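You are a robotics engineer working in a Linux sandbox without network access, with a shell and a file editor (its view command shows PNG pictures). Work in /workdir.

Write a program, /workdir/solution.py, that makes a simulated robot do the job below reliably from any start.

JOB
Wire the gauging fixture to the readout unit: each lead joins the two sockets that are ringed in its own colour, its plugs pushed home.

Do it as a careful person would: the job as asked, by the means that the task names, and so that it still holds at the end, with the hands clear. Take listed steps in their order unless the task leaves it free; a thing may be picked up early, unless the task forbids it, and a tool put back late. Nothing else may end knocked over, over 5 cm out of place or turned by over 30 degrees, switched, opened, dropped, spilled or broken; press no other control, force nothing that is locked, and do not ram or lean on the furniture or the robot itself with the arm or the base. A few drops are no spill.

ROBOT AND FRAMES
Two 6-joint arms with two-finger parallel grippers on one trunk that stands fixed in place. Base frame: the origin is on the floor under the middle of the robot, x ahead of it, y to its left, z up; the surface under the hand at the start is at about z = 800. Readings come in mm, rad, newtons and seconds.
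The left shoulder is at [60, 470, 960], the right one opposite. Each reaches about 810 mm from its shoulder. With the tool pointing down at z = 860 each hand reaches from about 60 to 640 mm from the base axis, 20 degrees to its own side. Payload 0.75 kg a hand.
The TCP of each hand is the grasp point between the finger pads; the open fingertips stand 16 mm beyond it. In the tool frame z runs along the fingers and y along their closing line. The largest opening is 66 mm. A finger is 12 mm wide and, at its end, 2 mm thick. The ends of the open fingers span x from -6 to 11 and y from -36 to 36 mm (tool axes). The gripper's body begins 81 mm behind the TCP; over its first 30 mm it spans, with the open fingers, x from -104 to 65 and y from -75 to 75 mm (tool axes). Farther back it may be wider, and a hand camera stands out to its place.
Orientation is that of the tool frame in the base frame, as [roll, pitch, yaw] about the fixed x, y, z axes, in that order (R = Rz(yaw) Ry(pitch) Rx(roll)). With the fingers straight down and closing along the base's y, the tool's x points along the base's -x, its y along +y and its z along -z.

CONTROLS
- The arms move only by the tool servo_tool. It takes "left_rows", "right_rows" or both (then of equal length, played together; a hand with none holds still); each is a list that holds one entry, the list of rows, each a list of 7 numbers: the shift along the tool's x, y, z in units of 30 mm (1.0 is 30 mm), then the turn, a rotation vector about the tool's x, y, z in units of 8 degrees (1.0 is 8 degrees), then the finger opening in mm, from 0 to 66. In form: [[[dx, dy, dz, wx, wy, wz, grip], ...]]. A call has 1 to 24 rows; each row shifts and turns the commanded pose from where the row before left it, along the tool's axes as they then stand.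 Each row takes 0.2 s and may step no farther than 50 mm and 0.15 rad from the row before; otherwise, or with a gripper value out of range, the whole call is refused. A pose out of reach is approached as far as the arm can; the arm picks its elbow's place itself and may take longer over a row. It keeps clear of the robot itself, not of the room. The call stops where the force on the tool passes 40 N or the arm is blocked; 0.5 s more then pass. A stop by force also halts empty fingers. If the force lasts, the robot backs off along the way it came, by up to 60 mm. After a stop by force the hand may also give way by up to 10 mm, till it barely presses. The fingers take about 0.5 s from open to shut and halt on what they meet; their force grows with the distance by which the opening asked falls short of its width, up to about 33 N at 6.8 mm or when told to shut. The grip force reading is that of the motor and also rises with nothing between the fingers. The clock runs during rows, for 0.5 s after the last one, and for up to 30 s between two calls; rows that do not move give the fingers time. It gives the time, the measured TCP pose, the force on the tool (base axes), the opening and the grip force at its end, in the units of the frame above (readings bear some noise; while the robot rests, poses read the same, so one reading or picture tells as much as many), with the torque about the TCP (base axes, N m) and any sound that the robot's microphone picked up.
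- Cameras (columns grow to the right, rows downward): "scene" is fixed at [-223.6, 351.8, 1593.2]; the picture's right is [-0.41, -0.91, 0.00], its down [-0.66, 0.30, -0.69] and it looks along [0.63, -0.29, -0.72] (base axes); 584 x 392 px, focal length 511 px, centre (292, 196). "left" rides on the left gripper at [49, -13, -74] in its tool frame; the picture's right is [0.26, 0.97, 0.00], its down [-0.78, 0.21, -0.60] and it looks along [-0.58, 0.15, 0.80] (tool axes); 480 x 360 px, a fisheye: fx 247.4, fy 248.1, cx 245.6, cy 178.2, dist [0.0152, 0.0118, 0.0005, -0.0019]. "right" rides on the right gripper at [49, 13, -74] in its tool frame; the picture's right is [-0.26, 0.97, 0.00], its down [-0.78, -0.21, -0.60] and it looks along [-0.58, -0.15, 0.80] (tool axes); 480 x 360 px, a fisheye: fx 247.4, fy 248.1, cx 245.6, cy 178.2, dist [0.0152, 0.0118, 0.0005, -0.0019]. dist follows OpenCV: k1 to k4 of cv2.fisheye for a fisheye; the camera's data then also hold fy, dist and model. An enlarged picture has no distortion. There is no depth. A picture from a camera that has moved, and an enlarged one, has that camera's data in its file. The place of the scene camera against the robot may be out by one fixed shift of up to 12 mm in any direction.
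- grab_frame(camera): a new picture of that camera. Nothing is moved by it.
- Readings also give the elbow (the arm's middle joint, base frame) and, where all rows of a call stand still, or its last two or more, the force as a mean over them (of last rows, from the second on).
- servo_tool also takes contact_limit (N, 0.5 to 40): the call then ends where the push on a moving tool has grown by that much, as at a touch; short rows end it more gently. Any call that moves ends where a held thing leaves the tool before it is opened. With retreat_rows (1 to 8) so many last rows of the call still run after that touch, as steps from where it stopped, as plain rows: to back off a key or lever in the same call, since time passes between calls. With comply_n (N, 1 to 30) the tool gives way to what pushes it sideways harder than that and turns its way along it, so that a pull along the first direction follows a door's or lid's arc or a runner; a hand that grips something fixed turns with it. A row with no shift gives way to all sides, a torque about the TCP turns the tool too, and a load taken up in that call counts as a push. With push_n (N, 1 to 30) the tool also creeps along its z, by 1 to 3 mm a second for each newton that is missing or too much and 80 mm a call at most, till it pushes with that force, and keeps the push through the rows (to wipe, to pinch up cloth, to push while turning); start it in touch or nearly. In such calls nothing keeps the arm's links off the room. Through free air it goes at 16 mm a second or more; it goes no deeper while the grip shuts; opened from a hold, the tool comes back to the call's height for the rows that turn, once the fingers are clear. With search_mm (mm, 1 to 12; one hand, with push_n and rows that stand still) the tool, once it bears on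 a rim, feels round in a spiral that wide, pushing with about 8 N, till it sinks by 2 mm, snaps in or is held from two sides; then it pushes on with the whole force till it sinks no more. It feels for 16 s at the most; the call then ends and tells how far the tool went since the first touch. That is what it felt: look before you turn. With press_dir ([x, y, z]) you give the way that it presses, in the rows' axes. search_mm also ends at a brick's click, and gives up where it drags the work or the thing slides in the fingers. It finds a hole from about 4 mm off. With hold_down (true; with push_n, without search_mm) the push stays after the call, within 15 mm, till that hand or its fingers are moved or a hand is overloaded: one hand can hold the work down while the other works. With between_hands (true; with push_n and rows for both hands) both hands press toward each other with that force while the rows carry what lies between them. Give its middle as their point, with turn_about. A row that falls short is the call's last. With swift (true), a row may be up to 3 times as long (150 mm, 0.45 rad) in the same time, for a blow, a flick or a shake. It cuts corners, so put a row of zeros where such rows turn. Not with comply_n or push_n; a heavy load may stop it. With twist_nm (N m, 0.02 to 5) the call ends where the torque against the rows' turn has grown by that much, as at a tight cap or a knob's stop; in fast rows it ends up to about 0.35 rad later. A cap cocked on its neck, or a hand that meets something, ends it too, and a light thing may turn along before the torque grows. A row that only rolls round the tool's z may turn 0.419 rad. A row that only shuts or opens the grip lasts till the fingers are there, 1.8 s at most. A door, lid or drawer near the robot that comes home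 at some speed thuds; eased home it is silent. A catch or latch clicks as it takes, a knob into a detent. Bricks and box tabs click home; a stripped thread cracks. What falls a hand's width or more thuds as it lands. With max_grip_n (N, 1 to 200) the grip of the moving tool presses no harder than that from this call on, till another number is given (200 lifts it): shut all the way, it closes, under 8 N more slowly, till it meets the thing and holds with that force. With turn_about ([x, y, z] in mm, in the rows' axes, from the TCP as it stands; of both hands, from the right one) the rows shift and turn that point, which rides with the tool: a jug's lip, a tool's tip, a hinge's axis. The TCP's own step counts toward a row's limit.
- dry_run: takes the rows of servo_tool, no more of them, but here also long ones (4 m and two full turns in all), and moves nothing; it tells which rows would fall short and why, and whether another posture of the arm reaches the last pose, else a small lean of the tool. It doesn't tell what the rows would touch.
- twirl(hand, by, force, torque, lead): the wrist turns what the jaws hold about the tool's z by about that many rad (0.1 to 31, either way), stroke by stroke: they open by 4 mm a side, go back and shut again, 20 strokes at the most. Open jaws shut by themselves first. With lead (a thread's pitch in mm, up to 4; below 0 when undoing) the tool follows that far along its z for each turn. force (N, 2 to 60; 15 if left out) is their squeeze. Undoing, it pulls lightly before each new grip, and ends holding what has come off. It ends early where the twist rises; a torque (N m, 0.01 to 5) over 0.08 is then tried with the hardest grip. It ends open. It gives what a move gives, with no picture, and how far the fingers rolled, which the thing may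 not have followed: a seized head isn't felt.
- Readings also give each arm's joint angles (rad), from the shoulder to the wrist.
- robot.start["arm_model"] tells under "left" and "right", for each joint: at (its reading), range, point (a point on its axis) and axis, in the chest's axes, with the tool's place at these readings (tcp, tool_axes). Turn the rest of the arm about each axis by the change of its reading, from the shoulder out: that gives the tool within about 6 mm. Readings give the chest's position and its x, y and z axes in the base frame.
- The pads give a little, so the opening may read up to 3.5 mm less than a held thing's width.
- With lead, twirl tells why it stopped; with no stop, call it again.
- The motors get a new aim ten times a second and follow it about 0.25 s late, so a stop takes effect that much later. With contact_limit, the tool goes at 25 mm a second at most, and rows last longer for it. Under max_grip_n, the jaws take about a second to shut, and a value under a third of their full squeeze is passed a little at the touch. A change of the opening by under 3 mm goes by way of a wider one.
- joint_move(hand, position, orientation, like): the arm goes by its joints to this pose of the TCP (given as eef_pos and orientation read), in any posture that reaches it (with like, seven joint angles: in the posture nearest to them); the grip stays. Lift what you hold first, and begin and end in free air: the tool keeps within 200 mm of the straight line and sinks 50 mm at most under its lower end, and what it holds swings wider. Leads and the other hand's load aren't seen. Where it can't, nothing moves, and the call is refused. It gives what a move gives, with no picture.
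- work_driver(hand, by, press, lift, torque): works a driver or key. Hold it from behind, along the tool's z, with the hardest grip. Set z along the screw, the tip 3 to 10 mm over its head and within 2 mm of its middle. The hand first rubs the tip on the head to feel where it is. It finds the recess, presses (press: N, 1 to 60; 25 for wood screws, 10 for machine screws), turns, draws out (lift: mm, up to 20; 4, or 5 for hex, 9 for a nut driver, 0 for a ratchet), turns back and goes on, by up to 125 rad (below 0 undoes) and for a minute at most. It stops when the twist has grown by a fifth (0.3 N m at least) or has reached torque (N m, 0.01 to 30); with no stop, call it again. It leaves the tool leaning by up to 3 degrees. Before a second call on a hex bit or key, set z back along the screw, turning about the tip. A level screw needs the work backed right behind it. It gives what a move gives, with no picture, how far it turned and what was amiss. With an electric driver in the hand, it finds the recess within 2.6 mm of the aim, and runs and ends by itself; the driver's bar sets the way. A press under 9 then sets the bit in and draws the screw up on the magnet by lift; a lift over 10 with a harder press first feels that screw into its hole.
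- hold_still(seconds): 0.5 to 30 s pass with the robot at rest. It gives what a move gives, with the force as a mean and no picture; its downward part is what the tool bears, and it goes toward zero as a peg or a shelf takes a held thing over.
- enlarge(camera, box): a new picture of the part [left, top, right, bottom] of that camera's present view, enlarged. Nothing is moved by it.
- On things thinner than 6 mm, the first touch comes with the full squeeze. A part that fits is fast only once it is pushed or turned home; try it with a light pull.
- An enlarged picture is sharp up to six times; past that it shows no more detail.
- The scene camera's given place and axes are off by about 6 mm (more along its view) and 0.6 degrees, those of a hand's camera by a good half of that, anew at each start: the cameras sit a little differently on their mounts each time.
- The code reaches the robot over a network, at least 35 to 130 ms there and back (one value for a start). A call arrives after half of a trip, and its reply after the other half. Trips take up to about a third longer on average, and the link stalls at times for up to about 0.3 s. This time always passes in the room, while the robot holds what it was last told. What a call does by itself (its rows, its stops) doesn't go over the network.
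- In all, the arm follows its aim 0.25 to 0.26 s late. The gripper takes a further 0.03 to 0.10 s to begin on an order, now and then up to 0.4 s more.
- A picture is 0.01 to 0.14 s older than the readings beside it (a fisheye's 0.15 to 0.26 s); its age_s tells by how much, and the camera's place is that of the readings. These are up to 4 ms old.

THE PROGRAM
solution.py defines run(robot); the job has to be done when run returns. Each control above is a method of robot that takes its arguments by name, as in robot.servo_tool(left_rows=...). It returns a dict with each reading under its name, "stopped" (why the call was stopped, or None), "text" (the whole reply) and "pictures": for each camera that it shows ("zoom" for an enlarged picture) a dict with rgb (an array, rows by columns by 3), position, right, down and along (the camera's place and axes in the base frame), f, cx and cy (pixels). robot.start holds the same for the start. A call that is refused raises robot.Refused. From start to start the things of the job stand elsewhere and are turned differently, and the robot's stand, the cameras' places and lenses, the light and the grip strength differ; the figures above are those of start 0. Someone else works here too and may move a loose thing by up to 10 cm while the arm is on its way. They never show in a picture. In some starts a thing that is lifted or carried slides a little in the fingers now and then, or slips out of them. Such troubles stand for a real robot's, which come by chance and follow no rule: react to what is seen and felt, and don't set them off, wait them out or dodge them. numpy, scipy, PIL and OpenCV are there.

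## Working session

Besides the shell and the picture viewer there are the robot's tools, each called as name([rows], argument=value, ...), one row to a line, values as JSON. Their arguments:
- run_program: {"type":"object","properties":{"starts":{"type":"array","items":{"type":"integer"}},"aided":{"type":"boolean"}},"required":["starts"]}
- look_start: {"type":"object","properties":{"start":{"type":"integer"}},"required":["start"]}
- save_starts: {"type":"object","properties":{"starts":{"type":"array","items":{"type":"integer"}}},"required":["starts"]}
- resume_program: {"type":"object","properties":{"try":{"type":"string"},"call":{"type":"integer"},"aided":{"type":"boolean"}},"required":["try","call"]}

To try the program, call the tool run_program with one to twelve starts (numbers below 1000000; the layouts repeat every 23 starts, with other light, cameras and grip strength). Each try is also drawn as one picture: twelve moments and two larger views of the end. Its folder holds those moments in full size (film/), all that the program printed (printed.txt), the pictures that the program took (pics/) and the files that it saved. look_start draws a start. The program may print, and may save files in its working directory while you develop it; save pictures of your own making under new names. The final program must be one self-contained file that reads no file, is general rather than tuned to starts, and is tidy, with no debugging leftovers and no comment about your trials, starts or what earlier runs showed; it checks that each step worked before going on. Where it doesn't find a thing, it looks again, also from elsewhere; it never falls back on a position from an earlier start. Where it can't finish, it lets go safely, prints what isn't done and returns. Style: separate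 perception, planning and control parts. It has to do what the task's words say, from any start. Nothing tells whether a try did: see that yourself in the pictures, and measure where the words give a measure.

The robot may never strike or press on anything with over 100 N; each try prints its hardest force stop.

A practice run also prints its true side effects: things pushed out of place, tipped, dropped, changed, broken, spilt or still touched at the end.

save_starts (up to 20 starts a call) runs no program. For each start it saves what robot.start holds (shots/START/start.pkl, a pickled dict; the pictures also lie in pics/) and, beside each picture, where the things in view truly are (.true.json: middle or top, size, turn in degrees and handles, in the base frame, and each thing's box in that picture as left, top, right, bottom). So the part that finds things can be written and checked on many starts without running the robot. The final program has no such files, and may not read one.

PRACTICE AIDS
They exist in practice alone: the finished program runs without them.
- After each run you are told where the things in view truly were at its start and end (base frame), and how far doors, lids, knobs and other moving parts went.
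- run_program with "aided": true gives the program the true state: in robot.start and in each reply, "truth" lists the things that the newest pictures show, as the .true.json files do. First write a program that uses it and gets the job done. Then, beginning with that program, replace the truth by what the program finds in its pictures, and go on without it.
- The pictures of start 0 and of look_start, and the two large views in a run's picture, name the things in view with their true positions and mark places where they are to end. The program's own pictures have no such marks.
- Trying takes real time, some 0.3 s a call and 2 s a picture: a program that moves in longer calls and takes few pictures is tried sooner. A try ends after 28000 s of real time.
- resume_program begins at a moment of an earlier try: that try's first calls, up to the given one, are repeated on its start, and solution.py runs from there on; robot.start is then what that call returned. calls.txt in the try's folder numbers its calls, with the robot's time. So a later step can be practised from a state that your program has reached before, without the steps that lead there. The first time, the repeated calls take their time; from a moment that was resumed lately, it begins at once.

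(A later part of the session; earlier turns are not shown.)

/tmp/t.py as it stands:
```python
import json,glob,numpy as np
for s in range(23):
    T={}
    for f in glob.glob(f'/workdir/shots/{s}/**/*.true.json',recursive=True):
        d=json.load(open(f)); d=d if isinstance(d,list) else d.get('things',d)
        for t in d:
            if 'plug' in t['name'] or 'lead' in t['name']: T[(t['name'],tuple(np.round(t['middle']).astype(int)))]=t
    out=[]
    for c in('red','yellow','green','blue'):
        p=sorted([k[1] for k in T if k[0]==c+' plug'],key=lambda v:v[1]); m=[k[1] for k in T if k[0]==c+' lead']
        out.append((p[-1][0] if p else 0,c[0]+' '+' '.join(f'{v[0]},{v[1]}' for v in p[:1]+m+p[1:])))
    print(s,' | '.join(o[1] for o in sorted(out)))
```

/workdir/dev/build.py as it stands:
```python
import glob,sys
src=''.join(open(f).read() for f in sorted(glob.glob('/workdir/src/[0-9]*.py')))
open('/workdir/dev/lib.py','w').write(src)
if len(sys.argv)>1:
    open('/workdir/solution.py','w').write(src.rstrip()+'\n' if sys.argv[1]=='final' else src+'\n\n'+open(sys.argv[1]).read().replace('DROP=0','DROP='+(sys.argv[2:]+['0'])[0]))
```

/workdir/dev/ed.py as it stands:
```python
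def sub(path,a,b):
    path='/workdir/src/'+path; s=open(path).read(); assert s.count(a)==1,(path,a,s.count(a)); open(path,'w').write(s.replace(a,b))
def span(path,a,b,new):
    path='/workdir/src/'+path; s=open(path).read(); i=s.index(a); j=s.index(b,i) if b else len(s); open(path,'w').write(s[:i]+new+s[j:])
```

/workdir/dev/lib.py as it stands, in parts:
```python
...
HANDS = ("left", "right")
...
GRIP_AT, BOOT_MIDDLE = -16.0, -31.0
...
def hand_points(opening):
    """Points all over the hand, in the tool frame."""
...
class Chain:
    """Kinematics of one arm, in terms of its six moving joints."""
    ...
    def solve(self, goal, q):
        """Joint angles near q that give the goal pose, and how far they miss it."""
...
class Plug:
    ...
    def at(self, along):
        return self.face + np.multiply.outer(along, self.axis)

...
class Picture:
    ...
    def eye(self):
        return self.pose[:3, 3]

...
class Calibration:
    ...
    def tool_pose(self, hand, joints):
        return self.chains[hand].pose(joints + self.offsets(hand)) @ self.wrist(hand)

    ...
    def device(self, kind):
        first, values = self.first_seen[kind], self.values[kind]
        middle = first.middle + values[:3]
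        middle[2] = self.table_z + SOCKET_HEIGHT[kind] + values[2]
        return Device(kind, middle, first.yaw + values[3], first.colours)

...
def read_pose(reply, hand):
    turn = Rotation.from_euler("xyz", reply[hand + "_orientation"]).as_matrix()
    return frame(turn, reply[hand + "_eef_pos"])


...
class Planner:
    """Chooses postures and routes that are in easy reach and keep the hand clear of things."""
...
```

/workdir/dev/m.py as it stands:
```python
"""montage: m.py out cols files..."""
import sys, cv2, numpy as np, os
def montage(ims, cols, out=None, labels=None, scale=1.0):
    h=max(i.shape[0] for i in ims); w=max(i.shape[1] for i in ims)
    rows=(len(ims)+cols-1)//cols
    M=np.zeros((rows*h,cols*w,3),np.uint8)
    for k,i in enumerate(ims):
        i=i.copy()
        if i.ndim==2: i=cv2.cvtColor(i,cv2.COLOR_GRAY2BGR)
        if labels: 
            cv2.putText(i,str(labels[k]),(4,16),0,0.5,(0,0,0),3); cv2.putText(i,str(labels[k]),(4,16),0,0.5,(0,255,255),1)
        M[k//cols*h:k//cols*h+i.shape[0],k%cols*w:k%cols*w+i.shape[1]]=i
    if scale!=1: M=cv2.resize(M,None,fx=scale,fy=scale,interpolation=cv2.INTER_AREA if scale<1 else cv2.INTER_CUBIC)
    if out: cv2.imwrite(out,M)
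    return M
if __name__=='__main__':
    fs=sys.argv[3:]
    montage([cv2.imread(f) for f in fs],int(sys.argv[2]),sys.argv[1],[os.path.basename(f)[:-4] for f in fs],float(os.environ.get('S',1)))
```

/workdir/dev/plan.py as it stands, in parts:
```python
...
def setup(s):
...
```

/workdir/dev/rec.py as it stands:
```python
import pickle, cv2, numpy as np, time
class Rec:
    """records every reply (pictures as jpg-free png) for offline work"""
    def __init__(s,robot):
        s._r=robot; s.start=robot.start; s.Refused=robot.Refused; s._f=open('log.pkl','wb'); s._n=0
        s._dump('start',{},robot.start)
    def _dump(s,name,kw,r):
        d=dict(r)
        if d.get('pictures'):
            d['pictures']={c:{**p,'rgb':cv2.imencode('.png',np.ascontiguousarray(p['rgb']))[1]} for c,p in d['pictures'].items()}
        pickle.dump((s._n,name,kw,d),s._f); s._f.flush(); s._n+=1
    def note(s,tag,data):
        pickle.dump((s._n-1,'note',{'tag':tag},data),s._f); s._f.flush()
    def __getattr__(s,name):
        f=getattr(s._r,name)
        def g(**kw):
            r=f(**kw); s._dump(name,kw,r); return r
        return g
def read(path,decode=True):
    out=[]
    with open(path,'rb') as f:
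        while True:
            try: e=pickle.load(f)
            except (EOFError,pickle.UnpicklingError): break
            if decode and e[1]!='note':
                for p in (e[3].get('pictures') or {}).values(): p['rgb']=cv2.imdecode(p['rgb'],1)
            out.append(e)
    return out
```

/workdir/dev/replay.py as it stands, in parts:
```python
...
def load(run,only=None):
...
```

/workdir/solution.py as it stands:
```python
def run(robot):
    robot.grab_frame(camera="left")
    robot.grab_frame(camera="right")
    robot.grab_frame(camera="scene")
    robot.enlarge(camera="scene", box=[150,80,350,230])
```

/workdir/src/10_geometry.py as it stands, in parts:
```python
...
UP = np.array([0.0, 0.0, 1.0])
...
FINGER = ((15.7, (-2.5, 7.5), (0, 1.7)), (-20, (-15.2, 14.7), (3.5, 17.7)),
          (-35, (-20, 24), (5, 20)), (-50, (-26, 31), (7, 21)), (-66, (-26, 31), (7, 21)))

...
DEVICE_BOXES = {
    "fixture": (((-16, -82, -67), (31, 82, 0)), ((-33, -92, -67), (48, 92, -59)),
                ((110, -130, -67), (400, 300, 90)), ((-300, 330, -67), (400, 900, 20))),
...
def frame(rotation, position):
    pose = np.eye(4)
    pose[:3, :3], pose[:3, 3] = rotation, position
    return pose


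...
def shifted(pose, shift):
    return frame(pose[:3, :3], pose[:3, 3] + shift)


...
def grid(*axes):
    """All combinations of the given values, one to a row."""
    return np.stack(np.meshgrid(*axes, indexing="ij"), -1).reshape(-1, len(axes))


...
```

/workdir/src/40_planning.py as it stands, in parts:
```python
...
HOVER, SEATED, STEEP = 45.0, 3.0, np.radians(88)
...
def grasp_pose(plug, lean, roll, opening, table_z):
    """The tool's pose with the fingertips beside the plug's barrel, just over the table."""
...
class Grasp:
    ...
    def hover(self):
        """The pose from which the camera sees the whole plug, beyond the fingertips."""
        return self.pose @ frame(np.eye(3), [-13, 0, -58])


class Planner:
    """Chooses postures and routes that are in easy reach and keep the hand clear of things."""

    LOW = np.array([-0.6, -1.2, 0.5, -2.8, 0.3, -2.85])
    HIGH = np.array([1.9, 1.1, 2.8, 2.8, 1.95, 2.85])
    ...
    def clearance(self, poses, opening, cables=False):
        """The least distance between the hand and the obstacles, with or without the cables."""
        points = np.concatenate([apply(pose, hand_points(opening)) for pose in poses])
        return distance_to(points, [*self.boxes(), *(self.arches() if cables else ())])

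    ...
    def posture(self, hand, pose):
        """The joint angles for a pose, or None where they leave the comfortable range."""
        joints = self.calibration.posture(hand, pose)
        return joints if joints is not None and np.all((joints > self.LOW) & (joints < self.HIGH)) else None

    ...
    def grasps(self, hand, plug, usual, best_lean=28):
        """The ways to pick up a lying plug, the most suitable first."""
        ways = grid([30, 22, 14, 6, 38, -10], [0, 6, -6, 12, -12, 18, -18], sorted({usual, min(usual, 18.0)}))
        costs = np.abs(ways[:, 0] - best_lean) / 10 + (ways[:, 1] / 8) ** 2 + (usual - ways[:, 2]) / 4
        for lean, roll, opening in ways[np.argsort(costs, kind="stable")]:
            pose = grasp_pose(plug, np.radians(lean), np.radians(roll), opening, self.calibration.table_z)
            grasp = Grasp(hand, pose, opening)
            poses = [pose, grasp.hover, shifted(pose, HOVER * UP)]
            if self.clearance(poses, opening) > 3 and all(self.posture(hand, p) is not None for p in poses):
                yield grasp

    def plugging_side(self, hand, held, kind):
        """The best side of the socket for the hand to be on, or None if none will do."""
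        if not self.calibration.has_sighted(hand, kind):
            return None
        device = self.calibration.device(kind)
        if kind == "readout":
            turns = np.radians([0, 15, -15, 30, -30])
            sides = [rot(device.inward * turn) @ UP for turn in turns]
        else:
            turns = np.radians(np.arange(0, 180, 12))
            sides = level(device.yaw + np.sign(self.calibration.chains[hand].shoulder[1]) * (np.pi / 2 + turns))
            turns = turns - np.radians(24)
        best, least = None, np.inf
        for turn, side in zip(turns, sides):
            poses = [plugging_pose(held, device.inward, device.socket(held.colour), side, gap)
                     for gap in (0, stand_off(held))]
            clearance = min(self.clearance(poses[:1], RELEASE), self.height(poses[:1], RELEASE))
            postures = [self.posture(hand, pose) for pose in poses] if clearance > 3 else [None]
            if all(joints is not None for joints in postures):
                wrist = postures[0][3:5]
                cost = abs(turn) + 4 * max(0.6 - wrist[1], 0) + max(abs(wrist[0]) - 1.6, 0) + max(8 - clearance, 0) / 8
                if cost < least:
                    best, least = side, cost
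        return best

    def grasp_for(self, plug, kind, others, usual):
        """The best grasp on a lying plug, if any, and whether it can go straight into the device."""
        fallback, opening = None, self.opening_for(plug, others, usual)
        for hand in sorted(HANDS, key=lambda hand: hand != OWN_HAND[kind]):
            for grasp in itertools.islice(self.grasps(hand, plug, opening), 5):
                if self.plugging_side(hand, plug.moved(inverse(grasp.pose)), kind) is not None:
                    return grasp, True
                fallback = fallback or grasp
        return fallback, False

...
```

```bash
cd /workdir; export OMP_NUM_THREADS=1; sed -i "s/'middle'/'centre'/g" /tmp/t.py; python /tmp/t.py; cat > /tmp/u.py <<'EOF'
import json,glob,numpy as np,cv2,sys
sys.path.insert(0,'/workdir/dev')
from m import montage
ims=[]
for s in range(23):
    d=json.load(open(f'/workdir/shots/{s}/pics/000_scene.true.json'))['things']
    b=np.array([t['box'] for t in d if 'lead' in t['name'] or 'plug' in t['name']]); im=cv2.imread(f'/workdir/shots/{s}/pics/000_scene.png')
    l,t,r,bt=b[:,0].min()-5,b[:,1].min()-5,b[:,2].max()+5,b[:,3].max()+5
    ims.append(cv2.resize(im[max(t,0):bt,max(l,0):r],(256,256),interpolation=cv2.INTER_CUBIC))
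rows=[np.hstack((ims+[ims[0]*0])[k:k+6]) for k in range(0,24,6)]
cv2.imwrite('/workdir/view/a.png',np.vstack(rows))
EOF
python /tmp/u.py
```

```text
0 g 248,-97 251,151 247,400 | r 292,-124 295,120 292,364 | b 321,-129 325,120 321,369 | y 364,-97 364,147 357,390
1 g 310,-186 312,63 307,312 | r 342,-174 345,70 342,314 | b 371,-179 375,70 371,319 | y 407,-169 410,75 406,319
2 g 250,-189 257,59 257,308 | r 288,-240 293,4 292,248 | b 313,-149 313,100 306,349 | y 359,-133 362,110 357,354
3 g 263,-229 266,20 263,269 | r 292,-224 295,20 292,264 | b 321,-229 325,20 321,269 | y 357,-183 371,60 378,304
4 g 356,-125 363,123 362,372 | y 364,-202 403,37 383,269 | b 419,-147 409,97 408,342 | r 296,93 398,226 474,444
5 g 258,-227 260,21 255,270 | r 292,-224 295,20 292,264 | b 321,-229 325,20 321,269 | y 360,-189 362,54 357,298
6 g 286,-307 275,-59 260,189 | r 311,-224 300,20 292,263 | b 325,-229 325,20 323,269 | y 359,-233 366,11 365,255
7 r 282,-225 286,19 259,259 | g 260,-146 281,102 297,350 | b 321,-229 325,20 321,269 | y 357,-214 362,29 360,273
8 g 254,-254 253,-5 245,244 | r 394,-207 342,29 284,266 | b 321,-179 322,70 321,319 | y 350,-173 354,70 350,314
9 g 263,-229 266,20 263,269 | r 292,-224 295,20 292,264 | b 318,-164 331,84 337,333 | y 366,-260 362,-17 368,227
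10 g 301,-238 310,10 312,259 | r 302,-334 323,-91 337,153 | b 355,-275 364,-27 366,222 | y 389,-272 399,-29 401,215
11 g 244,-188 251,60 251,309 | r 292,-174 295,70 292,314 | b 321,-179 325,70 321,319 | y 352,-161 360,82 360,326
12 g 305,-279 304,-31 295,218 | r 341,-261 342,-18 335,226 | b 340,-375 362,-128 376,121 | y 376,-290 395,-48 406,196
13 g 259,-169 264,79 260,328 | b 318,-176 312,73 299,322 | y 357,-172 356,72 333,314 | r 286,-87 335,150 371,390
14 g 305,-299 304,-51 295,198 | r 342,-274 345,-30 342,214 | b 371,-279 375,-30 371,219 | y 413,-272 415,-28 409,216
15 g 311,-120 320,129 322,378 | r 333,-188 338,56 336,299 | b 371,-179 375,70 371,319 | y 417,-180 416,64 407,308
16 g 357,-285 358,-36 352,213 | r 392,-274 395,-30 392,214 | b 421,-279 425,-30 421,219 | y 450,-274 453,-30 450,214
17 g 245,-213 252,35 252,284 | r 283,-224 290,19 290,263 | b 321,-229 325,20 321,269 | y 351,-286 350,-42 341,202
18 g 313,-329 316,-80 313,169 | r 342,-324 345,-80 342,164 | b 371,-329 375,-80 371,169 | y 414,-345 418,-101 414,143
19 g 311,-215 308,33 297,282 | r 342,-224 345,20 342,264 | b 371,-229 375,20 371,269 | y 408,-177 428,66 443,309
20 g 292,-206 282,33 259,278 | r 265,-123 285,119 284,363 | b 321,-129 325,120 321,369 | y 367,-110 371,134 367,378
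21 g 357,-227 354,21 344,270 | r 391,-258 391,-15 383,229 | b 421,-229 425,20 421,269 | y 457,-201 474,42 484,286
22 g 257,-194 263,54 259,303 | r 277,-113 283,128 263,371 | b 299,-189 310,60 312,309 | y 357,-143 364,101 364,345Traceback (most recent call last):
  File "/tmp/u.py", line 7, in <module>
    b=np.array([t['box'] for t in d if 'lead' in t['name'] or 'plug' in t['name']]); im=cv2.imread(f'/workdir/shots/{s}/pics/000_scene.png')
                ~^^^^^^^
KeyError: 'box'
```

```bash
cd /workdir; export OMP_NUM_THREADS=1; cat > /tmp/e.py <<'EOF'
import sys; sys.path.insert(0,'/workdir/dev')
from ed import *
sub('10_geometry.py','(-35, (-20, 24), (5, 20)), (-50, (-26, 31), (7, 21)), (-66, (-26, 31), (7, 21)))','(-35, (-20, 22), (5, 24.5)), (-46, (-25, 29), (7, 29)), (-66, (-26, 29), (7, 29)))')
sub('10_geometry.py','(((-16, -82, -67), (31, 82, 0))','(((-17, -82, -67), (31, 82, 0))')
span('40_planning.py','        for lean, roll, opening in ways[np.argsort(costs','    def plugging_side','''        for margin, (lean, roll, opening) in itertools.product((8, 3), ways[np.argsort(costs, kind="stable")]):
            pose = grasp_pose(plug, np.radians(lean), np.radians(roll), opening, self.calibration.table_z)
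            grasp = Grasp(hand, pose, opening)
            poses = [pose, grasp.hover, shifted(pose, HOVER * UP)]
            if self.clearance(poses, opening) > margin and all(self.posture(hand, p) is not None for p in poses):
                yield grasp

''')
EOF
python /tmp/e.py; python dev/build.py dev/trace.py; cat dev/plan.py | head -40
```

```text
import sys; sys.path.insert(0,'/workdir/dev')
from lib import *; import pickle,time,glob,json
np.set_printoptions(precision=2,suppress=True,linewidth=200)
OFF=[(0,0),(50,-50),(0,-50),(0,-100),(100,0),(0,-100),(0,-100),(0,-100),(0,-50),(0,-100),(50,-150),(0,-50),(50,-150),(0,-50),(50,-150),(50,-50),(100,-150),(0,-100),(50,-200),(50,-100),(0,0),(100,-100),(0,-50)]
def setup(s):
    st=pickle.load(open(f'shots/{s}/start.pkl','rb')); cal=Calibration(st); pl=Planner(cal)
    T={}
    for f in glob.glob(f'shots/{s}/pics/*.true.json'):
        for t in json.load(open(f))['things']:
            if t['name'].endswith('plug') and t['centre'][2]>800:
                ax=level(np.radians(t['yaw']+90)); ax*=np.sign(ax[1]*(t['centre'][1]-60)); T['fixture' if t['centre'][1]>60 else 'readout',t['name'].split()[0]]=Plug(t['name'].split()[0],np.array(t['centre'])+14*ax,ax)
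    dx,dy=OFF[s]
    cal.add_device(Device('fixture',np.array([429+dx,254+dy,866.]),0.,('blue','green','yellow','red')))
    cal.add_device(Device('readout',np.array([390+dx,-16+dy,829.]),0.,('green','red','blue','yellow')))
    return st,cal,pl,T
if __name__=='__main__':
  for s in range(23):
    st,cal,pl,T=setup(s); out=[]; t=time.time()
    for k in('readout','fixture'):
        h=OWN_HAND[k]; d=cal.device(k)
        out.append('V%d'%len(pl.calibration_views(h,Planner.PARKED,d,7)))
        for c in d.colours[::-1] if k=='readout' else d.colours:
            p=T.get((k,c))
            if p is None: out.append('none'); continue
            g=pl.grasp_for(p,k,list(T.values()),21); o=g.opening if g else 0
            if g is None: out.append('NOGRASP'); continue
            held=p.moved(inverse(g.pose)); side=pl.plugging_side(g.hand,held,k)
            lean=np.degrees(np.arcsin(held.axis[2])); roll=np.degrees(np.arcsin(g.pose[2,1]))
            a='X' if side is None else np.degrees(np.arcsin(side[1]) if k=='readout' else np.arctan2(side[1],side[0])).round().astype(int)
            q=None if side is None else pl.posture(g.hand,plugging_pose(held,d.inward,d.socket(c),side,0))
            out.append(f"{g.hand[0] if g.hand!=h else ''}{lean:.0f}{'/%.0f'%roll if abs(roll)>1 else ''}{'o%d'%o if o<21 else ''}>{a}"+('' if q is None else f"({q[3]:.1f},{q[4]:.1f})"))
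            pl.plugged.add((k,c))
    for k in('readout','fixture'):
        d=cal.device(k)
        out.append('i' if pl.view(OWN_HAND[k],d.middle-15*d.inward,[np.pi],np.radians(75 if k=='readout' else 35),180) is not None else 'NOINSP')
    print(s,*out,round(time.time()-t,1))
```

```bash
cd /workdir; export OMP_NUM_THREADS=1; cat > /tmp/e.py <<'EOF'
import sys; sys.path.insert(0,'/workdir/dev')
from ed import *
span('40_planning.py','        for margin, (lean, roll, opening) in','    def plugging_side','''        tight = []
        for lean, roll, opening in ways[np.argsort(costs, kind="stable")]:
            pose = grasp_pose(plug, np.radians(lean), np.radians(roll), opening, self.calibration.table_z)
            grasp = Grasp(hand, pose, opening)
            poses = [pose, grasp.hover, shifted(pose, HOVER * UP)]
            clearance = self.clearance(poses, opening)
            if clearance > 3 and all(self.posture(hand, p) is not None for p in poses):
                if clearance > 8:
                    yield grasp
                else:
                    tight.append(grasp)
        yield from tight

''')
EOF
python /tmp/e.py; python dev/build.py dev/trace.py; sed -i 's/g=pl.grasp_for(p,k,list(T.values()),21);/g=pl.grasp_for(p,k,list(T.values()),21)[0];/; s/cal=Calibration(st); pl=Planner(cal)/cal=Calibration(st); pl=Planner(cal); cal.has_sighted=lambda *a:True/' dev/plan.py; python dev/plan.py | sed 's/([^)]*)//g'
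```

```text
0 V7 6/-18o18>0 22>0 30>0 30>0 V7 30>102 30>114 22>114 30>114 i i 1.1
1 V7 30/-18>0 22>0 30>0 30>0 V7 30>114 30>114 22>102 30>114 i i 1.1
2 V7 22/-18>0 22>0 30>0 30>0 V7 30>102 30>114 22>102 30>114 i i 1.1
3 V7 22/-18o18>0 22>0 30>0 30>0 V7 30>102 30>114 22/6>102 30>102 i i 1.2
4 V7 30>-15 22>0 none 30>0 V7 30>114 30>114 30>114 30>114 i i 0.9
5 V7 22/-18o18>0 22>0 30>0 30>0 V7 30>102 30>114 22>102 30>102 i i 1.1
6 V7 -10>X 22o16>0 30o16>0 30>0 V7 30>102 30>114 22>102 30>102 i i 1.2
7 V7 30/-18>0 22>0 30>0 30>0 V7 30>102 30>114 22>102 30>102 i i 1.1
8 V7 30/-12>0 22>0 6>0 30>0 V7 30>102 30>114 22>102 30>114 i i 1.2
9 V7 14/-6>0 22>0 30>0 30>0 V7 30>102 30>114 22/6>102 30>102 i i 1.0
10 V7 22>0 30>0 30>0 30>0 V7 30>102 30>114 22>102 30>114 i i 0.9
11 V7 22/-12>0 22>0 30>0 30>0 V7 30>102 30>114 22>102 30>114 i i 1.1
12 V7 22>0 30>0 30>0 30>0 V7 30>102 30>114 22>102 30>114 i i 0.9
13 V7 6/-12o18>0 22>0 22/-6>0 30>0 V7 30>102 30>114 22>102 30>114 i i 1.1
14 V7 6/-18o18>0 22>0 30>0 30>0 V7 30>102 30>114 22>102 30>114 i i 1.0
15 V7 -10/-6>X 22>0 30>0 30>0 V7 30>114 30>114 22>102 30>114 i i 1.3
16 V7 30/-12>0 22>0 30>0 30>0 V7 30>102 30>114 22>102 30>114 i i 0.9
17 V7 30>0 22>0 30>0 30>0 V7 30>102 30>114 30/6>102 30>102 i i 1.1
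18 V7 -10>X 22>0 30>0 30>15 V7 30>162 30>102 22>102 30>102 i i 1.2
19 V7 14/-18>0 22>0 30>0 30>0 V7 30>102 30>114 22>102 30>114 i i 1.0
20 V7 14/-18o18>0 22>0 30>0 30>0 V7 30>102 30>114 30/6>114 30>114 i i 1.1
21 V7 22/-18o18>0 22>0 30>0 30>0 V7 30>114 30>114 6>-174 30>114 i i 1.0
22 V7 22/-18>0 30>0 30>0 30>0 V7 30>102 30>114 22>102 30>114 i i 1.2
```

```bash
cd /workdir; export OMP_NUM_THREADS=1; cat > /tmp/t.py <<'EOF'
import sys; sys.path.insert(0,'/workdir/dev')
from plan import *
import lib
NEW=lib.FINGER; OLD=NEW[:2]+((-35, (-20, 24), (5, 20)), (-50, (-26, 31), (7, 21)), (-66, (-26, 31), (7, 21)))
for s in (0,1,6,13,14,15,18,20):
    st,cal,pl,T=setup(s); p=T['readout','yellow']; d=cal.device('readout')
    print(s,(p.at(GRIP_AT)-d.middle).round(),np.degrees(np.arctan2(p.axis[1],p.axis[0])).round())
    for lean,roll in((30,0),(30,-12),(22,-18),(14,0),(6,0),(6,-12),(-10,0)):
        o=[]
        for F in(OLD,NEW):
            lib.FINGER=F; lib.hand_points.cache_clear()
            pose=grasp_pose(p,np.radians(lean),np.radians(roll),21,800); o.append(round(pl.clearance([pose],21),1))
        print('  ',lean,roll,*o,end=';')
    print()
EOF
python /tmp/t.py; grep -h "close_in <y.*readout" runs/02[0-2]*start{6,15,18,13,14}/my.txt runs/01[7-9]*start{6,15,18,13,14}/my.txt 2>/dev/null | cut -c1-170
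```

```text
0 [-26. -79. -24.] -89.0
   30 0 -4.5 -12.5;   30 -12 -14.5 -21.0;   22 -18 -18.7 -25.3;   14 0 -4.7 -11.3;   6 0 -4.6 -9.9;   6 -12 -14.2 -19.4;   -10 0 -4.5 -8.7;
1 [ -33. -101.  -24.] -90.0
   30 0 1.5 -6.5;   30 -12 -9.6 -16.2;   22 -18 -14.2 -21.1;   14 0 1.5 -6.5;   6 0 1.5 -5.5;   6 -12 -9.0 -15.2;   -10 0 1.9 -2.4;
6 [ -31. -115.  -24.] -91.0
   30 0 -1.7 -9.6;   30 -12 -12.3 -19.3;   22 -18 -17.1 -22.3;   14 0 -1.3 -9.3;   6 0 -1.1 -5.5;   6 -12 -7.4 -6.9;   -10 0 12.0 11.4;
13 [ -33. -104.  -24.] -89.0
   30 0 2.5 -5.5;   30 -12 -8.4 -15.1;   22 -18 -13.2 -20.2;   14 0 2.3 -5.7;   6 0 2.2 -5.5;   6 -12 -8.5 -14.6;   -10 0 2.2 -0.0;
14 [ -27. -104.  -24.] -90.0
   30 0 -4.5 -12.5;   30 -12 -14.6 -21.0;   22 -18 -18.7 -25.2;   14 0 -4.5 -11.0;   6 0 -4.2 -9.5;   6 -12 -13.7 -15.8;   -10 0 0.6 0.6;
15 [ -23. -112.  -24.] -89.0
   30 0 -7.5 -15.5;   30 -12 -16.8 -24.0;   22 -18 -21.7 -25.5;   14 0 -7.4 -13.9;   6 0 -6.7 -8.4;   6 -12 -9.4 -10.7;   -10 0 7.9 7.1;
18 [ -26. -127.  -24.] -90.0
   30 0 -5.5 -13.5;   30 -12 -15.6 -19.4;   22 -18 -14.0 -15.2;   14 0 -4.5 -4.4;   6 0 3.8 4.3;   6 -12 3.2 3.1;   -10 0 23.0 22.7;
20 [-23. -92. -24.] -90.0
   30 0 -8.5 -16.5;   30 -12 -17.6 -24.9;   22 -18 -22.4 -28.0;   14 0 -8.2 -13.9;   6 0 -7.8 -12.5;   6 -12 -17.7 -20.8;   -10 0 -7.5 -9.4;
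 71 171.6 close_in <y [ 361.1 -242.   806. ] h-90 p-0 s0.75> readout 21.00 -> [<y [ 361.6 -242.4  805.9] h-89 p-1 s0.93> <G r o21 lean30 roll-6>] 
 69 168.9 close_in <y [ 421.7 -191.5  806.3] h-84 p-0 s0.64> readout 21.00 -> [<y [ 421.  -191.8  806.9] h-89 p1 s0.93> <G r o18 lean21 roll-12>] 
 74 191.7 close_in <y [ 409.3 -361.1  807.6] h-88 p-1 s0.80> readout 21.00 -> [<y [ 409.2 -361.5  806.9] h-89 p-2 s0.89> <G r o18 lean22 roll-6>] 
 53 122.0 close_in <y [ 349.6 -188.6  806.7] h-90 p-0 s0.73> readout 21.00 -> [<y [ 350.2 -187.9  806.1] h-89 p-1 s0.89> <G r o21 lean30 roll0>] 
 47 107.9 close_in <y [ 416.6 -284.9  807.3] h-89 p-0 s0.77> readout 21.00 -> [<y [ 416.  -284.   807.8] h-89 p1 s0.83> <G r o21 lean29 roll-12>] 
```

```bash
cd /workdir; export OMP_NUM_THREADS=1; cat > /tmp/t.py <<'EOF'
import sys; sys.path.insert(0,'/workdir/dev')
from replay import *
import os
rows=[]
for run in sorted(glob.glob('/workdir/runs/01[7-9]*')+glob.glob('/workdir/runs/02[0-3]*')):
    name=os.path.basename(run)
    try: L,cal,_=load(name,lambda n:False)
    except Exception as e: continue
    pl=Planner(cal)
    for n,nm,kw,r in L:
        if nm!='servo_tool' or not isinstance(r,dict) or 'left_force' not in r: continue
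        for h in HANDS:
            if h+'_rows' in kw and r[h+'_eef_pos'][2]<870:
                op=kw[h+'_rows'][0][-1][6]
                if op==0 or op>30: continue
                q=cal.chains[h].solve(read_pose(r,h),np.array(r[h+'_joint angles'])[Chain.JOINTS])[0]; T=cal.tool_pose(h,q)
                c=pl.clearance([T],round(op))
                if c<3: rows.append((c,name,n,h,op,r[h+'_width'],np.round(T[:3,:3].T@r[h+'_force'],1)))
for r in sorted(rows,key=lambda r:r[0])[:45]: print('%.1f'%r[0],*r[1:])
EOF
python /tmp/t.py
```

```text
-4.2 017_start2 51 right 21.0 21.4 [8.8 5.9 2.1]
-3.9 023_start50 267 left 21.0 18.0 [ -1.2  26.1 -19. ]
-3.7 020_start15 71 right 18.0 17.8 [ 1.4  1.3 -3.5]
-3.4 017_start2 50 right 21.0 21.4 [-10.   -6.2  -2.2]
-3.3 023_start50 268 left 21.0 18.4 [ 1.6  3.5 -4.9]
-3.2 021_start22 74 right 21.0 20.9 [7.4 5.5 2.3]
-3.2 023_start50 269 left 22.0 19.8 [-0.5  7.5 -5.8]
-3.2 021_start19 71 right 18.0 17.1 [ 11.6   5.4 -14.2]
-2.9 017_start13 189 left 21.0 21.1 [ 1.6 -2.5 -4.8]
-2.8 017_start20 51 right 18.0 17.8 [ 6.6  3.9 -0.5]
-2.8 023_start50 280 left 17.0 16.9 [ 2.7  2.5 -5.9]
-2.7 023_start50 279 left 17.0 16.6 [-0.9 10.3 -4.8]
-2.7 021_start18 77 right 18.0 17.4 [ 0.2  1.6 -4.7]
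-2.7 021_start22 73 right 21.0 20.9 [ 3.2  0.4 -1.7]
-2.6 023_start50 281 left 17.0 16.9 [ 3.5  1.  -4.9]
-2.6 020_start6 72 right 21.0 21.1 [-7.5 -4.9  0.4]
-2.5 021_start18 76 right 18.0 17.6 [ 0.4  0.6 -3.7]
-2.5 020_start0 91 right 21.0 21.1 [11.   5.3  2. ]
-2.5 017_start13 54 right 21.0 21.1 [-8.1 -5.6 -1.2]
-2.5 021_start18 78 right 18.0 17.6 [2.9 6.6 0.6]
-2.5 017_start7 92 right 21.0 20.7 [-7.8 -4.3 -0.3]
-2.5 021_start19 70 right 18.0 17.8 [ 0.8  0.3 -5.9]
-2.4 017_start13 55 right 21.0 20.8 [ 0.5  1.1 -2.9]
-2.4 018_start7 93 right 21.0 20.5 [-7.1 -3.6 -2. ]
-2.4 017_start5 50 right 21.0 20.9 [ 0.6  0.2 -2.3]
-2.4 020_start6 73 right 21.0 20.7 [ 0.1  0.4 -3.2]
-2.3 017_start21 159 left 21.0 21.8 [-0.7  0.9 -2.9]
-2.3 023_start50 282 left 17.0 17.3 [ 4.2 -2.4 -4.7]
-2.2 017_start7 94 right 21.0 20.0 [-0.1  1.6 -4. ]
-2.2 017_start5 49 right 21.0 20.9 [ 0.7 -0.5 -2.3]
-2.1 017_start7 95 right 21.0 20.0 [4.5 7.2 2.2]
-2.1 021_start22 72 right 21.0 20.9 [-10.1  -6.   -1.1]
-2.0 018_start7 94 right 21.0 20.5 [ 0.   1.8 -3.3]
-1.9 018_start3 48 right 21.0 21.3 [-9.3 -3.8 -1.8]
-1.9 017_start7 93 right 21.0 20.5 [ 0.4  2.2 -2.8]
-1.8 021_start19 72 right 18.0 18.4 [ -0.2  -3.4 -16.1]
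-1.8 017_start21 54 right 21.0 20.7 [ 1.4  3.2 -3.7]
-1.8 017_start21 53 right 21.0 20.7 [-0.1  0.7 -4.7]
-1.7 017_start1 47 right 21.0 20.9 [-9.6 -7.2 -2.9]
-1.7 017_start21 52 right 21.0 20.7 [ 1.4  2.2 -3.9]
-1.7 020_start0 90 right 21.0 21.1 [-12.   -5.4  -2.9]
-1.6 018_start11 63 right 21.0 21.3 [ 0.  -1.4 -2.7]
-1.6 017_start1 50 right 21.0 20.2 [-1.1  2.9 -4.7]
-1.5 017_start3 51 right 21.0 21.1 [-8.9 -3.4 -2.3]
-1.5 017_start9 178 left 21.0 21.0 [ 2.7 -0.6 -3.9]
```

```bash
cd /workdir; export OMP_NUM_THREADS=1; cat > /tmp/e.py <<'EOF'
import sys; sys.path.insert(0,'/workdir/dev')
from ed import *
sub('10_geometry.py','(-35, (-20, 22), (5, 24.5)), (-46, (-25, 29), (7, 29)), (-66, (-26, 29), (7, 29)))','(-35, (-20, 22), (5, 23)), (-46, (-25, 29), (7, 26)), (-66, (-26, 29), (7, 26)))')
span('40_planning.py','        ways = grid([30, 22','    def plugging_side','''        ways = []
        for lean, roll, opening in grid([30, 22, 14, 6, 38, -10], np.arange(-24, 25, 6), sorted({usual, 17.0})):
            pose = grasp_pose(plug, np.radians(lean), np.radians(roll), opening, self.calibration.table_z)
            grasp = Grasp(hand, pose, opening)
            clearance = self.clearance(grasp.poses, opening)
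            cost = abs(lean - best_lean) / 10 + (roll / 10) ** 2 + abs(usual - opening) / 4 + max(6 - clearance, 0)
            if clearance > 1:
                ways.append((cost, grasp))
        for _, grasp in sorted(ways, key=lambda way: way[0]):
            if all(self.posture(hand, pose) is not None for pose in grasp.poses):
                yield grasp

''')
sub('40_planning.py','''        return self.pose @ frame(np.eye(3), [-13, 0, -58])
''','''        return self.pose @ frame(np.eye(3), [-13, 0, -58])

    @property
    def poses(self):
        """The poses before, at and after the grasp."""
        return [self.hover, self.pose, shifted(self.pose, HOVER * UP)]
''')
sub('40_planning.py','itertools.islice(self.grasps(hand, plug, opening), 5)','itertools.islice(self.grasps(hand, plug, opening), 12)')
EOF
python /tmp/e.py; python dev/build.py dev/trace.py;  python dev/plan.py | sed 's/([^)]*)//g'
```

```text
0 V7 22/-18>0 30>0 30>0 30>0 V7 30>102 30>114 30>114 30>114 i i 2.4
1 V7 22/-12>0 30>0 30>0 30>0 V7 30>114 30>114 30>114 30>114 i i 2.4
2 V7 14/-12>0 30>0 30>0 30>0 V7 30>102 30>114 30>114 30>114 i i 2.4
3 V7 14/-12>0 30>0 30>0 30>0 V7 30>102 30>114 22>102 30>102 i i 2.5
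4 V7 30>-15 30/-6>0 none 30>0 V7 30>114 30>114 30>114 30>114 i i 2.0
5 V7 22/-12o17>0 30>0 30>0 30>0 V7 30>102 30>114 30>102 30>102 i i 2.5
6 V7 22/-12o17>0 30o16>0 30o16>0 30>0 V7 30>102 30>114 30/6>102 30>102 i i 2.4
7 V7 22/-12>0 30>0 30>0 30>0 V7 30>102 30>114 30>102 30>102 i i 2.3
8 V7 30/-6>0 30>0 6>0 30>0 V7 30>102 30>114 30>114 30>114 i i 2.4
9 V7 14>0 30>0 30>0 30>0 V7 30>102 30>114 22/6>102 30>102 i i 2.6
10 V7 30>0 30>0 30>0 30>0 V7 30>102 30>114 30>102 30>114 i i 2.7
11 V7 22/-6>0 30>0 30>0 30>0 V7 30>102 30>114 30>114 30>114 i i 2.9
12 V7 30>0 30>0 30>0 30>0 V7 30>102 30>114 30/6>102 30>114 i i 2.7
13 V7 30/-12>0 30>0 30/-6>0 30>0 V7 30>102 30>114 30>114 30>114 i i 2.8
14 V7 22/-18>0 30>0 30>0 30>0 V7 30>102 30>114 30>102 30>114 i i 2.6
15 V7 22/-18o17>0 30>0 30>0 30>0 V7 30>114 30>114 30/6>114 30>114 i i 2.9
16 V7 30/-6>0 30>0 30>0 30>0 V7 30>102 30>114 30>114 30>114 i i 2.7
17 V7 30>0 30>0 30>0 30>0 V7 30>102 30>114 30/6>102 30>102 i i 2.8
18 V7 6/-6>0 30>0 30>0 30>15 V7 30>162 30>102 22>102 30>102 i i 3.0
19 V7 30/-18>0 30>0 30>0 30>0 V7 30>102 30>114 22>102 30>114 i i 2.9
20 V7 14/-18o17>0 30>0 30>0 30>0 V7 30>102 30>114 30>114 30>114 i i 3.0
21 V7 14/-12>0 30>0 30>0 30>0 V7 30>114 30>114 6>-174 30>114 i i 2.7
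22 V7 22/-12>0 30>0 30>0 30>0 V7 30>102 30>114 30>114 30>114 i i 2.9
```

```bash
cd /workdir; sed -i 's/sorted({usual, 17.0})/sorted({usual, min(usual, 17.0)})/' src/40_planning.py; python dev/build.py dev/trace.py
```

```text
(no output)
```

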